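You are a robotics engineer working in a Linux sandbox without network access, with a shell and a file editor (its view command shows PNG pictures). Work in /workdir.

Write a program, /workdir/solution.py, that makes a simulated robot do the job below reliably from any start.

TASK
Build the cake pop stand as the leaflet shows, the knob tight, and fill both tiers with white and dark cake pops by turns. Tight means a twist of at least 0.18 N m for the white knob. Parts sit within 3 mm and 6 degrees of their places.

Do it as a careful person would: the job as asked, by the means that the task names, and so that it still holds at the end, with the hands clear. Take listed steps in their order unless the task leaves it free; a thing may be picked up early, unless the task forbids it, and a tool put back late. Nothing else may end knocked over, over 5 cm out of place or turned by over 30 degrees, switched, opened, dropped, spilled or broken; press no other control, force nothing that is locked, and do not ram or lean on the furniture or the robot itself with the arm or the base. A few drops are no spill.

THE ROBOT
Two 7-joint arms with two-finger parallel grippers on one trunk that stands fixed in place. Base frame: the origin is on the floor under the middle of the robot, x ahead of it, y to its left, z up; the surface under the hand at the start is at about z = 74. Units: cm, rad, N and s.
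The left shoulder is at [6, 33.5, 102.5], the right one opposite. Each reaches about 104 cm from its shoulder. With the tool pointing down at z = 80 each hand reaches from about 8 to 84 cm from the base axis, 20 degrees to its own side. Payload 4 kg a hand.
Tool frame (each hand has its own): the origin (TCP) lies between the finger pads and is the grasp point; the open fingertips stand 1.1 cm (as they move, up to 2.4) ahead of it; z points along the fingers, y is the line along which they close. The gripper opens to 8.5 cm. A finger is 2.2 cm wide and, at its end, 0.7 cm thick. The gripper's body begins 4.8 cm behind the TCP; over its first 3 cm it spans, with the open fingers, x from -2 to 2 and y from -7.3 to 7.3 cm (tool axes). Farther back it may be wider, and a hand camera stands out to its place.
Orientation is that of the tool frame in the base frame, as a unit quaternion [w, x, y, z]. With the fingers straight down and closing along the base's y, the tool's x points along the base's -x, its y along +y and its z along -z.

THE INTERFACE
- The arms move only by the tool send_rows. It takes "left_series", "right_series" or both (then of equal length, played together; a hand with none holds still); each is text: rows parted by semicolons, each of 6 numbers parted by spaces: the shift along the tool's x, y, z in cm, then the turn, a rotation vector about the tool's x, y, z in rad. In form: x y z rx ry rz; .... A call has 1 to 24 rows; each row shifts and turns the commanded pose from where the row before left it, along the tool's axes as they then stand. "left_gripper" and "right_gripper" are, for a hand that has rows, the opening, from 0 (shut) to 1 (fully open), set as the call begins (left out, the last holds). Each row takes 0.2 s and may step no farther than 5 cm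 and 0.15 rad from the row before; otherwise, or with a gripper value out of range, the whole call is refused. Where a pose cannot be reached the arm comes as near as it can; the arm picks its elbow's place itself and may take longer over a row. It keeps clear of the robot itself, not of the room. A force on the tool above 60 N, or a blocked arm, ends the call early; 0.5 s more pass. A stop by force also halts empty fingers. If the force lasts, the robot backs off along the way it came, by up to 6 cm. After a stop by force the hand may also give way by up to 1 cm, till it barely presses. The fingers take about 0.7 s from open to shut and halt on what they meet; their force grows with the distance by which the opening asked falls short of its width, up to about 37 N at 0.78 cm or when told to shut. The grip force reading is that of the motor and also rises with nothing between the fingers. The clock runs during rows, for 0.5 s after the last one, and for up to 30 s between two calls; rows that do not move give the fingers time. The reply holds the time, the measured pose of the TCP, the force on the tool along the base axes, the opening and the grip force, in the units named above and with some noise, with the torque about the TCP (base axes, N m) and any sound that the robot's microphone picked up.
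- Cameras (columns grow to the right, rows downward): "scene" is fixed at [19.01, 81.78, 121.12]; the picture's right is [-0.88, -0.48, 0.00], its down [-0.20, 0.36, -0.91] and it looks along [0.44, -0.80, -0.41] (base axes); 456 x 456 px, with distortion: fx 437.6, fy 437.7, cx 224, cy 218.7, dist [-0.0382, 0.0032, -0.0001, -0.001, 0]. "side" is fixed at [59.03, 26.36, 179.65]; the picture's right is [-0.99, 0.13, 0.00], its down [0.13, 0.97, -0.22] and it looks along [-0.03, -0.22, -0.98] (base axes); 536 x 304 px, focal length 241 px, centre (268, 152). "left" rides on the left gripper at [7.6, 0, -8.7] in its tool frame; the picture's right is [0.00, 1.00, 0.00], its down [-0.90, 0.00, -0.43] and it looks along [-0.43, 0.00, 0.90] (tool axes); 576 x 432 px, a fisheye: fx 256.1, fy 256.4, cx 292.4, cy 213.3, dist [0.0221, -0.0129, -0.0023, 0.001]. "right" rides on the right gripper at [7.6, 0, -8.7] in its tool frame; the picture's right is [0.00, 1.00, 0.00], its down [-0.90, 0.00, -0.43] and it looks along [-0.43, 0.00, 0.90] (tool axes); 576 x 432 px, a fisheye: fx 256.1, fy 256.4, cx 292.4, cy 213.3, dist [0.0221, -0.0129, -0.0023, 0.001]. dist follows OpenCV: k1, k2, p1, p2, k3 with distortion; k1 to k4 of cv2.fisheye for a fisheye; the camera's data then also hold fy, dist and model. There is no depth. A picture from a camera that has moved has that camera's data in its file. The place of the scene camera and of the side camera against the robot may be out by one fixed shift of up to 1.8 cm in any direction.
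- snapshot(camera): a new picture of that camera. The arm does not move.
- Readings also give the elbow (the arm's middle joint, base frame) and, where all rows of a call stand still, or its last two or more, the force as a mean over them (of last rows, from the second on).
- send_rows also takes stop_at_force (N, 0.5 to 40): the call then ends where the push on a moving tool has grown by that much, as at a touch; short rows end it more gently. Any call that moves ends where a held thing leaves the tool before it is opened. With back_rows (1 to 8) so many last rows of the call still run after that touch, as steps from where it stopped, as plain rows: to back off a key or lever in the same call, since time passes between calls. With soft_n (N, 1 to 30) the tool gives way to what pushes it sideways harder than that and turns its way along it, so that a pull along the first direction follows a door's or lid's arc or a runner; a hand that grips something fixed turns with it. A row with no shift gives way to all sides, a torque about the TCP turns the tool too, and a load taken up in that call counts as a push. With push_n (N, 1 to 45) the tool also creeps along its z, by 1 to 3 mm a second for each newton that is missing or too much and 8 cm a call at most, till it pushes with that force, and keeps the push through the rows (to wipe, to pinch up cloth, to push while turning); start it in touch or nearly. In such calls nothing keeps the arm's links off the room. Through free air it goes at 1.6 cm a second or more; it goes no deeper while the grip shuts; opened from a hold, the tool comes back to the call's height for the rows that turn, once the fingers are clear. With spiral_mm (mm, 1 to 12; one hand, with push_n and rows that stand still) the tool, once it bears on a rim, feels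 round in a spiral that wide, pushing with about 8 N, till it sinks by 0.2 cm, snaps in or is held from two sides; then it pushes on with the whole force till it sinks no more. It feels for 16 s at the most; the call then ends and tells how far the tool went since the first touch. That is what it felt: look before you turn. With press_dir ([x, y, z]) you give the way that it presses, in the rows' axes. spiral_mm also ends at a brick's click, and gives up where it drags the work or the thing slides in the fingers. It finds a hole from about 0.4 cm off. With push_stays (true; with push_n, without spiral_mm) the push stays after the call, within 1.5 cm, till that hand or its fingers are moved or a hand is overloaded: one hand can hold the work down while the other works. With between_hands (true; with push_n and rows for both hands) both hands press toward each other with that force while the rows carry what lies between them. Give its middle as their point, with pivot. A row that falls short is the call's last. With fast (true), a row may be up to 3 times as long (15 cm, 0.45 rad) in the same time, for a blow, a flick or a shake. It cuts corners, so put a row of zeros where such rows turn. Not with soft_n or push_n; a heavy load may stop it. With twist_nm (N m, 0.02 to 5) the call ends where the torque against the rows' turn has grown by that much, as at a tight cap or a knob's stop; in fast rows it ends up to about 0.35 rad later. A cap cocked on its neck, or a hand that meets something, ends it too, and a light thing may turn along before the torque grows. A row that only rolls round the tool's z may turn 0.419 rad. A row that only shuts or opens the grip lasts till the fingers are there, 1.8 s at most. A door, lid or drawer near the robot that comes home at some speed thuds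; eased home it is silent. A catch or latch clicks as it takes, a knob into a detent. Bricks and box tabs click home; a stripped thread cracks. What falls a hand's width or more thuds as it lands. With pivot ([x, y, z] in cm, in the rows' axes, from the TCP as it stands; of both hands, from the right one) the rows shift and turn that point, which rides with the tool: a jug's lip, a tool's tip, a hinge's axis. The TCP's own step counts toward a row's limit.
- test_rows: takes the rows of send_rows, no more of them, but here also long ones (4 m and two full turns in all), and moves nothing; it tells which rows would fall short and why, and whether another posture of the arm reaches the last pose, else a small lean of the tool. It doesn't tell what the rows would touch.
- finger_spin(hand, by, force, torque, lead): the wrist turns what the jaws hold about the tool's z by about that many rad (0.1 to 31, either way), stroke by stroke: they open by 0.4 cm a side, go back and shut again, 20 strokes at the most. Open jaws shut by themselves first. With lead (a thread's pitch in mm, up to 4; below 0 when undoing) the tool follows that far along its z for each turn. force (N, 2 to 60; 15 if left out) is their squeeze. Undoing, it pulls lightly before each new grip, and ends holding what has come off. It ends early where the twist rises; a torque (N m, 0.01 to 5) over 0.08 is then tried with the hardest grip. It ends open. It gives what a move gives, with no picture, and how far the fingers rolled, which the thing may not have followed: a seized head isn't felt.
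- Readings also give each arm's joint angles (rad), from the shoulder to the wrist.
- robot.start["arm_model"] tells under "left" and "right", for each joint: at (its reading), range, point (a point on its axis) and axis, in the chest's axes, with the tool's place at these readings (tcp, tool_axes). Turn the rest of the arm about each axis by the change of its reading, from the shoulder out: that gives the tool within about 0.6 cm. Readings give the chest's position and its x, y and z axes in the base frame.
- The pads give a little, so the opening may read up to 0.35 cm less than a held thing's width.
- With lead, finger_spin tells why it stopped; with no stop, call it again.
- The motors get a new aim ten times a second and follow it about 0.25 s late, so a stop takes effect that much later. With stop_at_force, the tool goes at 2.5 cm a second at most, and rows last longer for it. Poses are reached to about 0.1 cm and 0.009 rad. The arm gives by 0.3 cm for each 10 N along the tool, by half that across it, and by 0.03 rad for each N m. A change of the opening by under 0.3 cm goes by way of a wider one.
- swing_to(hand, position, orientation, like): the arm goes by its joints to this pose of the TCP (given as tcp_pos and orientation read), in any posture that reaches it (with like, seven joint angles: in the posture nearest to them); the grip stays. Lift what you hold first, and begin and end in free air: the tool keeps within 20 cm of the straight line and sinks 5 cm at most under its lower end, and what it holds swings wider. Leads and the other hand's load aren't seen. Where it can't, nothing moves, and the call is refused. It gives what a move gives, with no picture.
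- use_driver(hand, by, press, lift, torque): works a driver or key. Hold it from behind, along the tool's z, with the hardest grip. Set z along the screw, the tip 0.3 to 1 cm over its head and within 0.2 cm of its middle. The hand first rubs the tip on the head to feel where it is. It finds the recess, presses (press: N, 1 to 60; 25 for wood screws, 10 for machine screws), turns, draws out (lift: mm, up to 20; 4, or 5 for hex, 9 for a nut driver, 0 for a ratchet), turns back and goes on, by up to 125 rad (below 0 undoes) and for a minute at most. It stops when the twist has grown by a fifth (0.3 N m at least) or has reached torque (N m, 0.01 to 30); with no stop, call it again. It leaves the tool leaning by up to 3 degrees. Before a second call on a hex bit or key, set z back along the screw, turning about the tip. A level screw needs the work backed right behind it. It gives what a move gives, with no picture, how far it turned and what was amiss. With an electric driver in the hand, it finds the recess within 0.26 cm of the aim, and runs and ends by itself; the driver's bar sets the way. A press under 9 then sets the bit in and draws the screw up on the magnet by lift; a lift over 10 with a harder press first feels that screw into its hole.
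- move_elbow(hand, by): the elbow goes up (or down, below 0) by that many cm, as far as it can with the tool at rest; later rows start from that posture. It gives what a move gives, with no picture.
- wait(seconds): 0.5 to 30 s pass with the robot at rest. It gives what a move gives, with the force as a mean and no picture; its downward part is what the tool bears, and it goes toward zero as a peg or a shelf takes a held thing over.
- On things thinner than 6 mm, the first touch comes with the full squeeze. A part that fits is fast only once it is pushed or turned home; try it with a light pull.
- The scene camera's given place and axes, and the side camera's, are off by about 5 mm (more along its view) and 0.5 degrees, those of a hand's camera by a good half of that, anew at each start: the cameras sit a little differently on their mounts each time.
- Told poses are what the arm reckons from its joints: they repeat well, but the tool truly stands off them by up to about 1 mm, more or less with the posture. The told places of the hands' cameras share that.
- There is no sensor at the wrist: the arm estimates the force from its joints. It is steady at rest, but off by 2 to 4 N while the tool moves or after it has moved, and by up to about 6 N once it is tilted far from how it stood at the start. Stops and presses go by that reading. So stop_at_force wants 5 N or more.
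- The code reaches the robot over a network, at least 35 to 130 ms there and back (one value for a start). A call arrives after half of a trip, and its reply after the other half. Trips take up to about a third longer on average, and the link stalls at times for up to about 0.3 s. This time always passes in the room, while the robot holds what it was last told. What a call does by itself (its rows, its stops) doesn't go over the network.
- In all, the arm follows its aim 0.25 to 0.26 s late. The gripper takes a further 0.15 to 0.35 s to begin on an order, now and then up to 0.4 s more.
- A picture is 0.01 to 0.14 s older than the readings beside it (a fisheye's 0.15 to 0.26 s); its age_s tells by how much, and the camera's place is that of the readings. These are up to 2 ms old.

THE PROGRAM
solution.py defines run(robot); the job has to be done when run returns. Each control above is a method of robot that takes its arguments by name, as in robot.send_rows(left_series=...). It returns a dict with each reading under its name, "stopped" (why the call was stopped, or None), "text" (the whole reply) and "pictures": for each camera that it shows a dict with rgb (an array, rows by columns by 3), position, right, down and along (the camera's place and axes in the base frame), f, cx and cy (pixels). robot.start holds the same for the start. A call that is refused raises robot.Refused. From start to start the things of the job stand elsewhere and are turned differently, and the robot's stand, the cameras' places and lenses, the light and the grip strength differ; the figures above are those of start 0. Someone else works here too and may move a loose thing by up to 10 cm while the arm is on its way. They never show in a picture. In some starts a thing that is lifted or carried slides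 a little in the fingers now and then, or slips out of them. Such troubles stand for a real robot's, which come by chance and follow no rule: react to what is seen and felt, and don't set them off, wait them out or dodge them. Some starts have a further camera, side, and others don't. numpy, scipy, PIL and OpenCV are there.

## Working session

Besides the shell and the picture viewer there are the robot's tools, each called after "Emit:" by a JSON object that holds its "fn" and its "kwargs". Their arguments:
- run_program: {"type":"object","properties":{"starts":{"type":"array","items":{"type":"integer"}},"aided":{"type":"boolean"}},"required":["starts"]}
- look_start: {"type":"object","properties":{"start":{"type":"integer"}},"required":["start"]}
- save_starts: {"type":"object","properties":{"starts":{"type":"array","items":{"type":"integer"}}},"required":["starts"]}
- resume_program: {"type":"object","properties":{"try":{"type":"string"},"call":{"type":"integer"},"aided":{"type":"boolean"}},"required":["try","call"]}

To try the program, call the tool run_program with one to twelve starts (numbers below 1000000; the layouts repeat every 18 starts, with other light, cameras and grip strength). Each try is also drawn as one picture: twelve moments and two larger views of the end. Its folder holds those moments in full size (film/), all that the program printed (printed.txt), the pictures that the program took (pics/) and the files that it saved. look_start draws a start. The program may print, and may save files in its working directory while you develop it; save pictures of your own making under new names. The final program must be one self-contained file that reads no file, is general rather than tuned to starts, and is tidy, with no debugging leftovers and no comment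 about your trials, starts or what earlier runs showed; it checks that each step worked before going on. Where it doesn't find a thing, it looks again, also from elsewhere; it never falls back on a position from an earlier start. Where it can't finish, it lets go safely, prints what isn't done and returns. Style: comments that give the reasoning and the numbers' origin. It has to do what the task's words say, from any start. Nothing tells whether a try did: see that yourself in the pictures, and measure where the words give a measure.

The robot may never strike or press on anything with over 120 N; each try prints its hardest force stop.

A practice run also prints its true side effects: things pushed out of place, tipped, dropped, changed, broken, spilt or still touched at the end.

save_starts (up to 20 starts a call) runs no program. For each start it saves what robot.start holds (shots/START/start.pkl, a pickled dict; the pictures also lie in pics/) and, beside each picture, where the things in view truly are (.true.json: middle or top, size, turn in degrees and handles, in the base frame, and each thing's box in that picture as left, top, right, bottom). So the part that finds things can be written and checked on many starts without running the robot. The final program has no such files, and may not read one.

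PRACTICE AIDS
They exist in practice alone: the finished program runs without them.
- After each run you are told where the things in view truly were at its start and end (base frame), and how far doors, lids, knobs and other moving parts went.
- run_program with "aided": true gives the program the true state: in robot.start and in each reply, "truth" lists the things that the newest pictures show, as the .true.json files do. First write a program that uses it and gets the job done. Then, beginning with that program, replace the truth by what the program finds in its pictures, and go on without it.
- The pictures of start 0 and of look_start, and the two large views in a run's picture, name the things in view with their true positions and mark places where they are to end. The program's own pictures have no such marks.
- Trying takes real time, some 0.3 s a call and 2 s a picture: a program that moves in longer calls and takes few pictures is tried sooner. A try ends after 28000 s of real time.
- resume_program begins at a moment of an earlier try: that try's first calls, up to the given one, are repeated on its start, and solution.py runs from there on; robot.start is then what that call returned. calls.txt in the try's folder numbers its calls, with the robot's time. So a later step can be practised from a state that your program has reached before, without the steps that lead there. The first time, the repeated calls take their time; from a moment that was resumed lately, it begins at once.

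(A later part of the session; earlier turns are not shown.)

```bash
cd /workdir; ls; cat solution.py; ls runs; ls runs/010_start0 runs/010_start0/pics
```

```text
cmp.py
lib0.py
mont.py
mot0.py
pics
prof.py
runs
shots
solution.py
src
start0
summ.py
top.py
v
import itertools

import cv2
import numpy as np
from scipy import ndimage
from scipy.optimize import least_squares
from scipy.spatial.transform import Rotation

UP = np.array([0.0, 0.0, 1.0])
DOWN = np.diag([-1.0, 1.0, -1.0])       # tool axes with the fingers straight down
TAU = 2 * np.pi


def unit(v):
    v = np.asarray(v, float)
    return v / (np.linalg.norm(v, axis=-1, keepdims=True) + 1e-12)


def norm(v):
    return np.linalg.norm(v, axis=-1)


def turn(vector):
    return Rotation.from_rotvec(vector).as_matrix()


def turn_vector(matrix):
    return Rotation.from_matrix(matrix).as_rotvec()


def wrap(angle, period=TAU):
    return (angle + period / 2) % period - period / 2


def heading(angle):
    angle = np.asarray(angle, float)
    return np.stack([np.cos(angle), np.sin(angle), np.zeros_like(angle)], -1)


def bearing(v):
    v = np.asarray(v, float)
    return np.arctan2(v[..., 1], v[..., 0])


def angle_between(a, b):
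    return np.arccos(np.clip(np.sum(unit(a) * unit(b), -1), -1, 1))


def shortest_turn(a, b):
    """The smallest rotation that takes direction a to direction b."""
    return turn(unit(np.cross(a, b)) * angle_between(a, b))


def across(axis):
    """Two unit vectors square to the axis and to each other."""
    first = unit(np.cross(axis, [0.0, 1.0, 0.0] if abs(axis[1]) < 0.9 else [1.0, 0.0, 0.0]))
    return first, np.cross(axis, first)


def at_height(p, z):
    return np.array([p[0], p[1], z], float)
def axes(pose):
    return turn([pose[4], -pose[3], 0]) @ turn([0, 0, pose[5]]) @ DOWN
class Arm:
    def __init__(s,robot,side):
        s.robot=robot; s.side=side; s.pose=np.zeros(6); s.take(robot.start)
    def take(s,r):
        w,x,y,z=r[s.side+'_orientation']; R=Rotation.from_quat([x,y,z,w]).as_matrix(); s.R=R
        sw=shortest_turn(-UP,R[:,2]); v=turn_vector(sw); tw=bearing(-(sw.T@R)[:,0])
        s.pose=np.r_[r[s.side+'_tcp_pos'],-v[1],v[0],s.pose[5]+wrap(tw-s.pose[5])]; s.q=r[s.side+'_joint angles']; s.r=r
    def rows(s,a,b):
        n=int(max(norm(b[:3]-a[:3])/4.5,(norm(b[3:5]-a[3:5])+abs(b[5]-a[5]))/0.14))+1
        P=[a+(b-a)*i/n for i in range(n+1)]; R=[axes(p) for p in P]
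        return [np.r_[R[i].T@(P[i+1][:3]-P[i][:3]),turn_vector(R[i].T@R[i+1])] for i in range(n)],P[1:]
    def go(s,goal,grip=None):
        goal=np.array(goal,float); rows,P=s.rows(s.pose,goal); rows.append(np.zeros(6)); P.append(goal)
        for i in range(0,len(rows),24):
            a={s.side+'_series':';'.join(' '.join('%.5f'%v for v in r) for r in rows[i:i+24])}
            if grip is not None: a[s.side+'_gripper']=grip/8.5
            r=s.robot.send_rows(**a); s.pose=P[min(i+23,len(P)-1)].copy(); s.take(r)
        e=s.pose-goal
        if abs(e[:3]).max()>0.3 or abs(e[3:]).max()>0.03: print(s.side,goal.round(2),'err',e.round(2),s.q,r['text'][-200:])
    def look(s): s.robot.snapshot(camera=s.side)
def run(robot):
    L,R=Arm(robot,'left'),Arm(robot,'right')
    foot=[t for t in robot.start['truth'] if 'foot' in t['name']][0]['centre']
    R.go([42,-40,102,0,0,0])
    for A,sg in ((L,1),(R,-1)):
        for y in (38,12): A.go([50,sg*y,100,0,0,0]); A.look()
        if sg==1:
            x,y=foot[:2]
            for tw in (0,np.pi/2,np.pi): A.go([x-3,y+2,95,0,0,tw]); A.look()
        for x,y in ((71,12),(71,38),(47,38),(47,12)): A.go([x,sg*y,97,0.445,0,sg*np.pi]); A.look()
        A.go([47,sg*25,97,0.445,0,sg*np.pi],grip=3.0); A.look()
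        A.go([38,sg*42,102,0,0,sg*np.pi],grip=8.5)
    r=robot.test_rows(right_series='0 0 5 0 0 0; 30 0 0 0 0 0; 30 0 0 0 0 0; -60 0 0 0 0 0'); print(r)
    r=robot.test_rows(right_series='0 0 5 0 0 0; 0 0 0 0 0 6'); print(r)
    r=robot.test_rows(right_series='0 0 5 0 0 0; 10 0 0 0 0 1'); print(r)


class Recorder:
    """Development only: logs every call and reply (without the pixels)."""
    def __init__(self, robot):
        self._robot = robot
        self.start = robot.start
        self.Refused = robot.Refused
        self.log = [('start', {}, self._slim(robot.start))]

    @staticmethod
    def _slim(r):
        out = dict(r)
        out['pictures'] = {c: {k: v for k, v in p.items() if k != 'rgb'} for c, p in r['pictures'].items()}
        return out

    def __getattr__(self, name):
        def call(**kw):
            try:
                r = getattr(self._robot, name)(**kw)
            except self.Refused as e:
                self.log.append((name, kw, str(e)))
                raise
            self.log.append((name, kw, self._slim(r)))
            return r
        return call


_run = run


def run(robot):
    import pickle
    rec = Recorder(robot)
    try:
        _run(rec)
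    finally:
        pickle.dump(rec.log, open('log.pkl', 'wb'))
002_start0
004_start0
005_start0
006_start0
007_start0
008_start0
009_start0
010_start0
010_start3
runs/010_start0:
calls.txt
film
film.png
log.pkl
pics
printed.txt
solution.py

runs/010_start0/pics:
000_left.json
000_left.png
000_right.json
000_right.png
000_scene.json
000_scene.png
000_side.json
000_side.png
003_left.json
003_left.png
006_left.json
006_left.png
008_left.json
008_left.png
010_left.json
010_left.png
013_left.json
013_left.png
016_left.json
016_left.png
018_left.json
018_left.png
020_left.json
020_left.png
023_left.json
023_left.png
025_left.json
025_left.png
029_right.json
029_right.png
031_right.json
031_right.png
035_right.json
035_right.png
037_right.json
037_right.png
040_right.json
040_right.png
042_right.json
042_right.png
044_right.json
044_right.png
```

```bash
cd /workdir; cat lib0.py; cat mont.py; cat cmp.py; cat mot0.py
```

```text
import numpy as np, cv2, pickle, json
from scipy.spatial.transform import Rotation as Rot
def unit(v):
    v=np.asarray(v,float); return v/np.linalg.norm(v,axis=-1,keepdims=True)
class Cam:
    def __init__(s,p):
        s.rgb=p.get('rgb'); s.pos=np.array(p['position'],float)
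        R=np.array([p['right'],p['down'],p['along']],float).T
        u,_,vt=np.linalg.svd(R); s.R=u@vt
        s.fx=p['f']; s.fy=p.get('fy',p['f']); s.cx=p['cx']; s.cy=p['cy']
        s.model=p.get('model'); s.dist=np.array(p.get('dist',[0]*5),float)
    def project(s,P):
        q=(np.asarray(P,float)-s.pos)@s.R
        x,y,z=q[...,0],q[...,1],q[...,2]
        if s.model=='fisheye':
            r=np.hypot(x,y)+1e-12; t=np.arctan2(r,z); k=s.dist; t2=t*t
            d=t*(1+t2*(k[0]+t2*(k[1]+t2*(k[2]+t2*k[3]))))/r
            u,v=x*d,y*d
        else:
            a,b=x/z,y/z; r2=a*a+b*b; k1,k2,p1,p2,k3=s.dist
            g=1+r2*(k1+r2*(k2+r2*k3))
            u=a*g+2*p1*a*b+p2*(r2+2*a*a); v=b*g+p1*(r2+2*b*b)+2*p2*a*b
        return np.stack([u*s.fx+s.cx,v*s.fy+s.cy],-1)
    def ray(s,uv):
        uv=np.asarray(uv,float); u=(uv[...,0]-s.cx)/s.fx; v=(uv[...,1]-s.cy)/s.fy
        if s.model=='fisheye':
            d=np.hypot(u,v)+1e-12; t=d.copy(); k=s.dist
            for _ in range(8):
                t2=t*t; t=d/(1+t2*(k[0]+t2*(k[1]+t2*(k[2]+t2*k[3]))))
            q=np.stack([u/d*np.sin(t),v/d*np.sin(t),np.cos(t)],-1)
        else:
            a,b=u.copy(),v.copy(); k1,k2,p1,p2,k3=s.dist
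            for _ in range(8):
                r2=a*a+b*b; g=1+r2*(k1+r2*(k2+r2*k3))
                a,b=(u-2*p1*a*b-p2*(r2+2*a*a))/g,(v-p1*(r2+2*b*b)-2*p2*a*b)/g
            q=unit(np.stack([a,b,np.ones_like(a)],-1))
        return q@s.R.T
    def onz(s,uv,z):
        d=s.ray(uv); return s.pos+d*((z-s.pos[2])/d[...,2])[...,None]
def tri(cams,uvs):
    A=np.zeros((3,3)); b=np.zeros(3)
    for c,uv in zip(cams,uvs):
        d=c.ray(uv); M=np.eye(3)-np.outer(d,d); A+=M; b+=M@c.pos
    return np.linalg.solve(A,b)
def start(s): return pickle.load(open(f'shots/{s}/start.pkl','rb'))
import sys
from PIL import Image, ImageDraw
# usage: mont.py out cols scale rot crop(l,t,r,b or -) files...
out,cols,scale,rot,crop=sys.argv[1:6]; fs=sys.argv[6:]
cols=int(cols); scale=float(scale); ims=[]
for f in fs:
    im=Image.open(f).convert('RGB')
    if crop!='-': im=im.crop(tuple(int(v) for v in crop.split(',')))
    if int(rot): im=im.rotate(int(rot),expand=True)
    im=im.resize((int(im.width*scale),int(im.height*scale)),Image.LANCZOS)
    ImageDraw.Draw(im).text((3,3),f.split('/')[-1],fill=(255,255,0))
    ims.append(im)
w=max(i.width for i in ims); h=max(i.height for i in ims)
W=Image.new('RGB',(w*cols,h*((len(ims)+cols-1)//cols)))
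for i,im in enumerate(ims): W.paste(im,((i%cols)*w,(i//cols)*h))
W.save(out)
import json,pickle,glob,numpy as np
def things(s):
    seen={}
    for f in glob.glob(f'shots/{s}/pics/*.true.json'):
        for t in json.load(open(f))['things']: seen[(t['name'],tuple(t['centre']))]=t
    return seen
if __name__=='__main__':
  for s in range(18,36):
    a,b=things(s),things(s-18); d=pickle.load(open(f'shots/{s}/start.pkl','rb'))
    print(s,list(d['pictures']),d['left_tcp_pos'],d['pictures']['left']['f'],d['pictures']['left']['cx'],[k for k in a if k not in b],[k for k in b if k not in a])
DOWN=np.array([[-1,0,0],[0,1,0],[0,0,-1.]])
CAMP=np.array([7.6,0,-8.7])
def rz(a): return Rot.from_rotvec([0,0,a]).as_matrix()
def ry(a): return Rot.from_rotvec([0,a,0]).as_matrix()
def rx(a): return Rot.from_rotvec([a,0,0]).as_matrix()
rad=np.radians
class Hand:
    def __init__(s,robot,side,st):
        s.robot=robot; s.side=side; s.take(st); s.sync(); s.shots=[]
    def sync(s): s.cp,s.cR=s.p.copy(),s.R.copy()
    def take(s,r):
        s.r=r; s.p=np.array(r[s.side+'_tcp_pos'],float); q=r[s.side+'_orientation']
        s.R=Rot.from_quat([q[1],q[2],q[3],q[0]]).as_matrix()
        s.F=np.array(r[s.side+'_wrist_force']); s.w=r[s.side+'_grip_width']; s.q=r[s.side+'_joint angles']; return r
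    def rows(s,way,step=4.0,turn=0.13):
        p,R=s.cp,s.cR; out=[]
        for P,Q in way:
            P=np.asarray(P,float); Q=R if Q is None else Q
            rv=Rot.from_matrix(R.T@Q).as_rotvec()
            n=max(1,int(np.ceil(max(np.linalg.norm(P-p)/step,np.linalg.norm(rv)/turn))))
            d=(P-p)/n; dR=Rot.from_rotvec(rv/n).as_matrix()
            for i in range(n):
                out.append(np.r_[R.T@d,rv/n]); R=R@dR
            p=P
        s.cp,s.cR=p,R
        return out
    def send(s,rows,grip=None,**k):
        for i in range(0,len(rows),24):
            a={s.side+'_series':';'.join(' '.join('%.5f'%v for v in r) for r in rows[i:i+24])}
            if grip is not None: a[s.side+'_gripper']=grip
            r=s.take(s.robot.send_rows(**a,**k))
            extra=[l for l in r['text'].split('\n') if not l.startswith(('left_','right_','chest','t:')) and 'joints allow' not in l and not l.startswith('stopped')]
            if extra: print('   TEXT',extra)
            if r['stopped']: print('STOPPED',r['stopped'][:90]); s.sync(); break
        return r
    def go(s,p,R=None,grip=None,step=4.0,still=0,**k):
        R=s.cR if R is None else R
        r=s.send(s.rows([(p,R)],step)+[np.zeros(6)]*still,grip,**k)
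        e=s.p-np.asarray(p); ea=Rot.from_matrix(s.R@R.T).as_rotvec()
        print('go',s.side[0],np.round(p,2),'err',e.round(2),ea.round(3),'F',s.F,'w',s.w,r[s.side+'_grasp_force'],'t',r['t'])
        return r
    def grip(s,w): return s.go(s.cp,grip=w/8.5)
    def look(s,cam=None):
        r=s.robot.snapshot(camera=cam or s.side); s.shots.append({k:v for k,v in r.items()}); return r
def truth(r,name): return [t for t in r['truth'] if t['name']==name]
```

```bash
cd /workdir; head -c 1500 runs/010_start0/printed.txt; python mont.py v/s0.png 4 0.85 0 - $(ls runs/010_start0/pics/0[0-9][0-9]_{left,right}.png | grep -v 000_ | sort)
```

```text
{'stopped': None, 'text': 'right hand would fall short: row 3, 4 (row 3: joint 4 at its end (1 is at the shoulder); short by 23.6 cm and 0.0 rad; another posture of the arm reaches the last pose)', 'right hand would fall short': 'row 3, 4 (row 3: joint 4 at its end (1 is at the shoulder); short by 23.6 cm and 0.0 rad; another posture of the arm reaches the last pose)', 'truth': [{'name': 'round stand foot', 'centre': [58.6, 5.0, 80.7], 'size': [19.0, 18.7, 13.5], 'yaw': -91.0, 'tilt': 0, 'foot_top_z': [74.0, 87.5]}, {'name': 'white column', 'centre': [56.4, 23.0, 76.4], 'size': [3.0, 2.9, 4.0], 'yaw': -90.0, 'tilt': 0, 'foot_top_z': [74.4, 78.4]}, {'name': 'upper tier', 'centre': [62.4, 34.2, 76.6], 'size': [10.4, 10.4, 4.4], 'yaw': -90.0, 'tilt': 0, 'foot_top_z': [74.4, 78.8]}, {'name': 'brass collar', 'centre': [65.6, 45.8, 74.6], 'size': [2.2, 2.1, 1.2], 'yaw': -89.0, 'tilt': 0, 'foot_top_z': [74.0, 75.2]}, {'name': 'white cake pop', 'centre': [44.7, -20.4, 75.0], 'size': [3.2, 3.2, 11.0], 'yaw': 180.0, 'tilt': 82, 'foot_top_z': [72.4, 77.6]}, {'name': 'dark cake pop', 'centre': [50.9, -24.6, 75.0], 'size': [3.2, 3.2, 11.0], 'yaw':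 -15.0, 'tilt': 82, 'foot_top_z': [72.4, 77.6]}, {'name': 'white cake pop', 'centre': [55.3, -19.5, 80.0], 'size': [3.2, 3.2, 11.0], 'yaw': -90.0, 'tilt': 1, 'foot_top_z': [74.5, 85.5]}, {'name': 'dark cake pop', 'centre': [62.4, -9.0, 80.0], 'size': [3.2, 3.2, 11.0], 'yaw': -90.0, 'tilt': 0, 'foot_top_z': [74.5, 85.5]}, {'name': 'white cake pop'
```

View /workdir/v/s0.png

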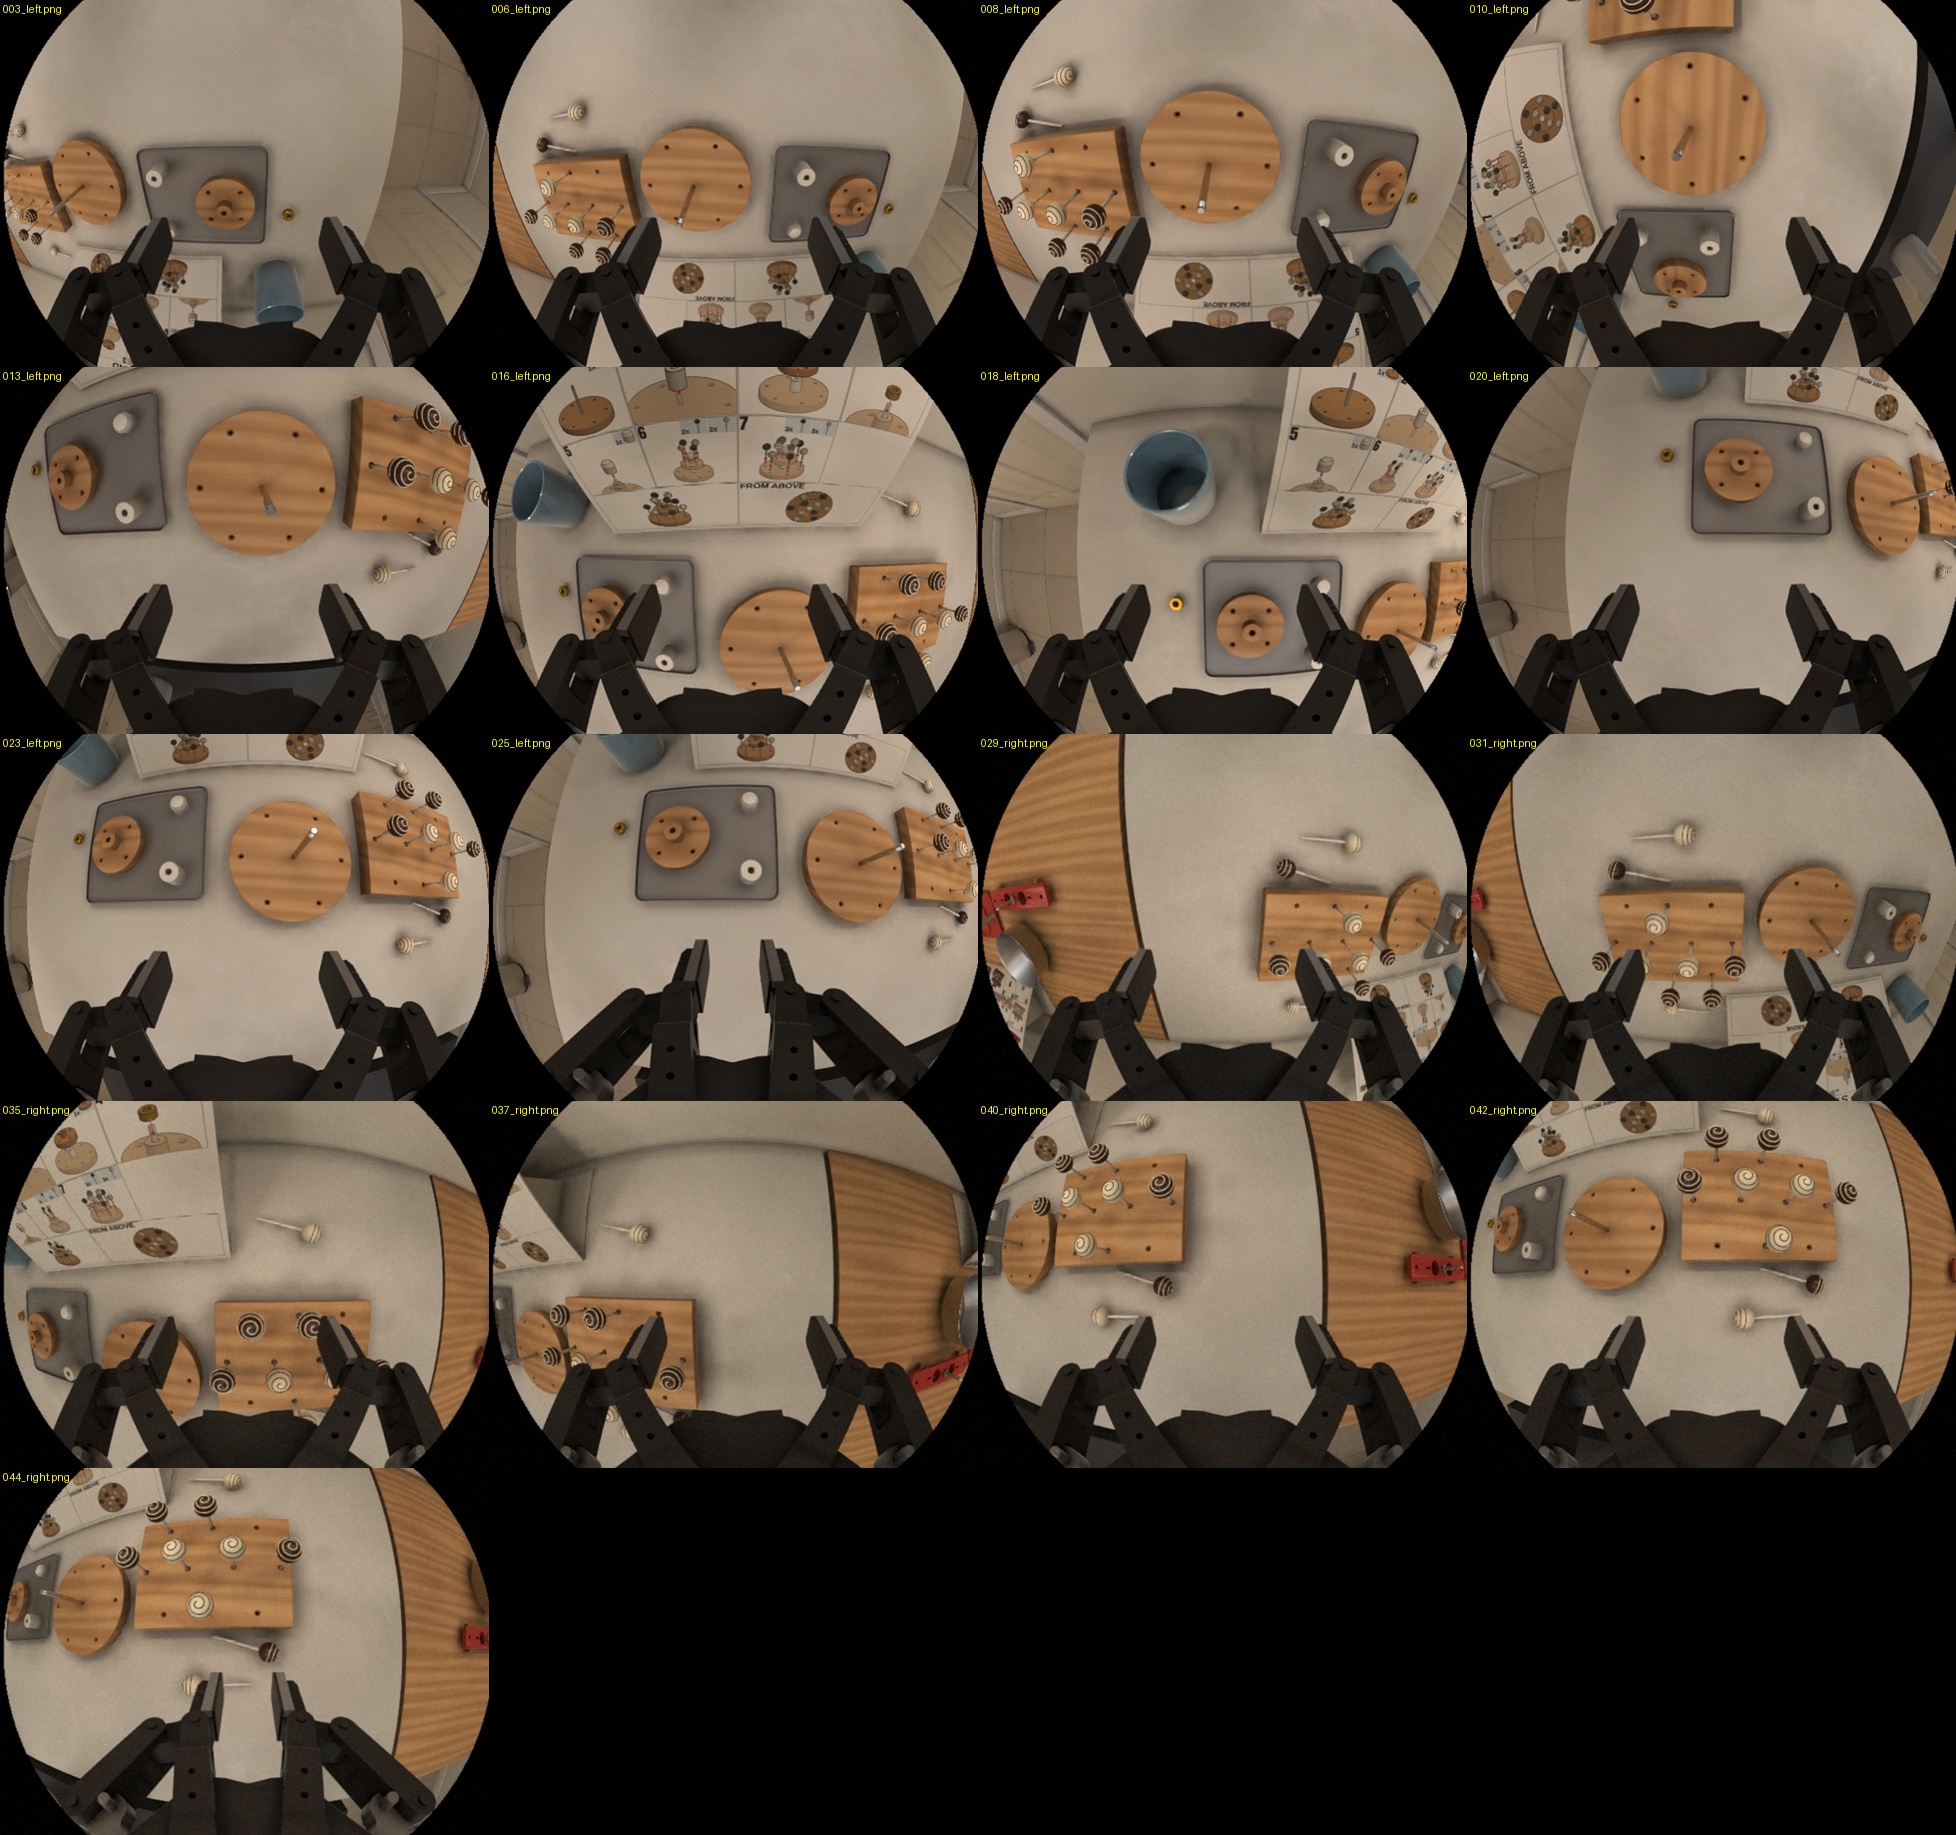

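```bash
cd /workdir; grep -v "robot.test_rows" solution.py > s2.py && mv s2.py solution.py; cp solution.py survey_script.py; grep -c test_rows solution.py
```

```text
0
```

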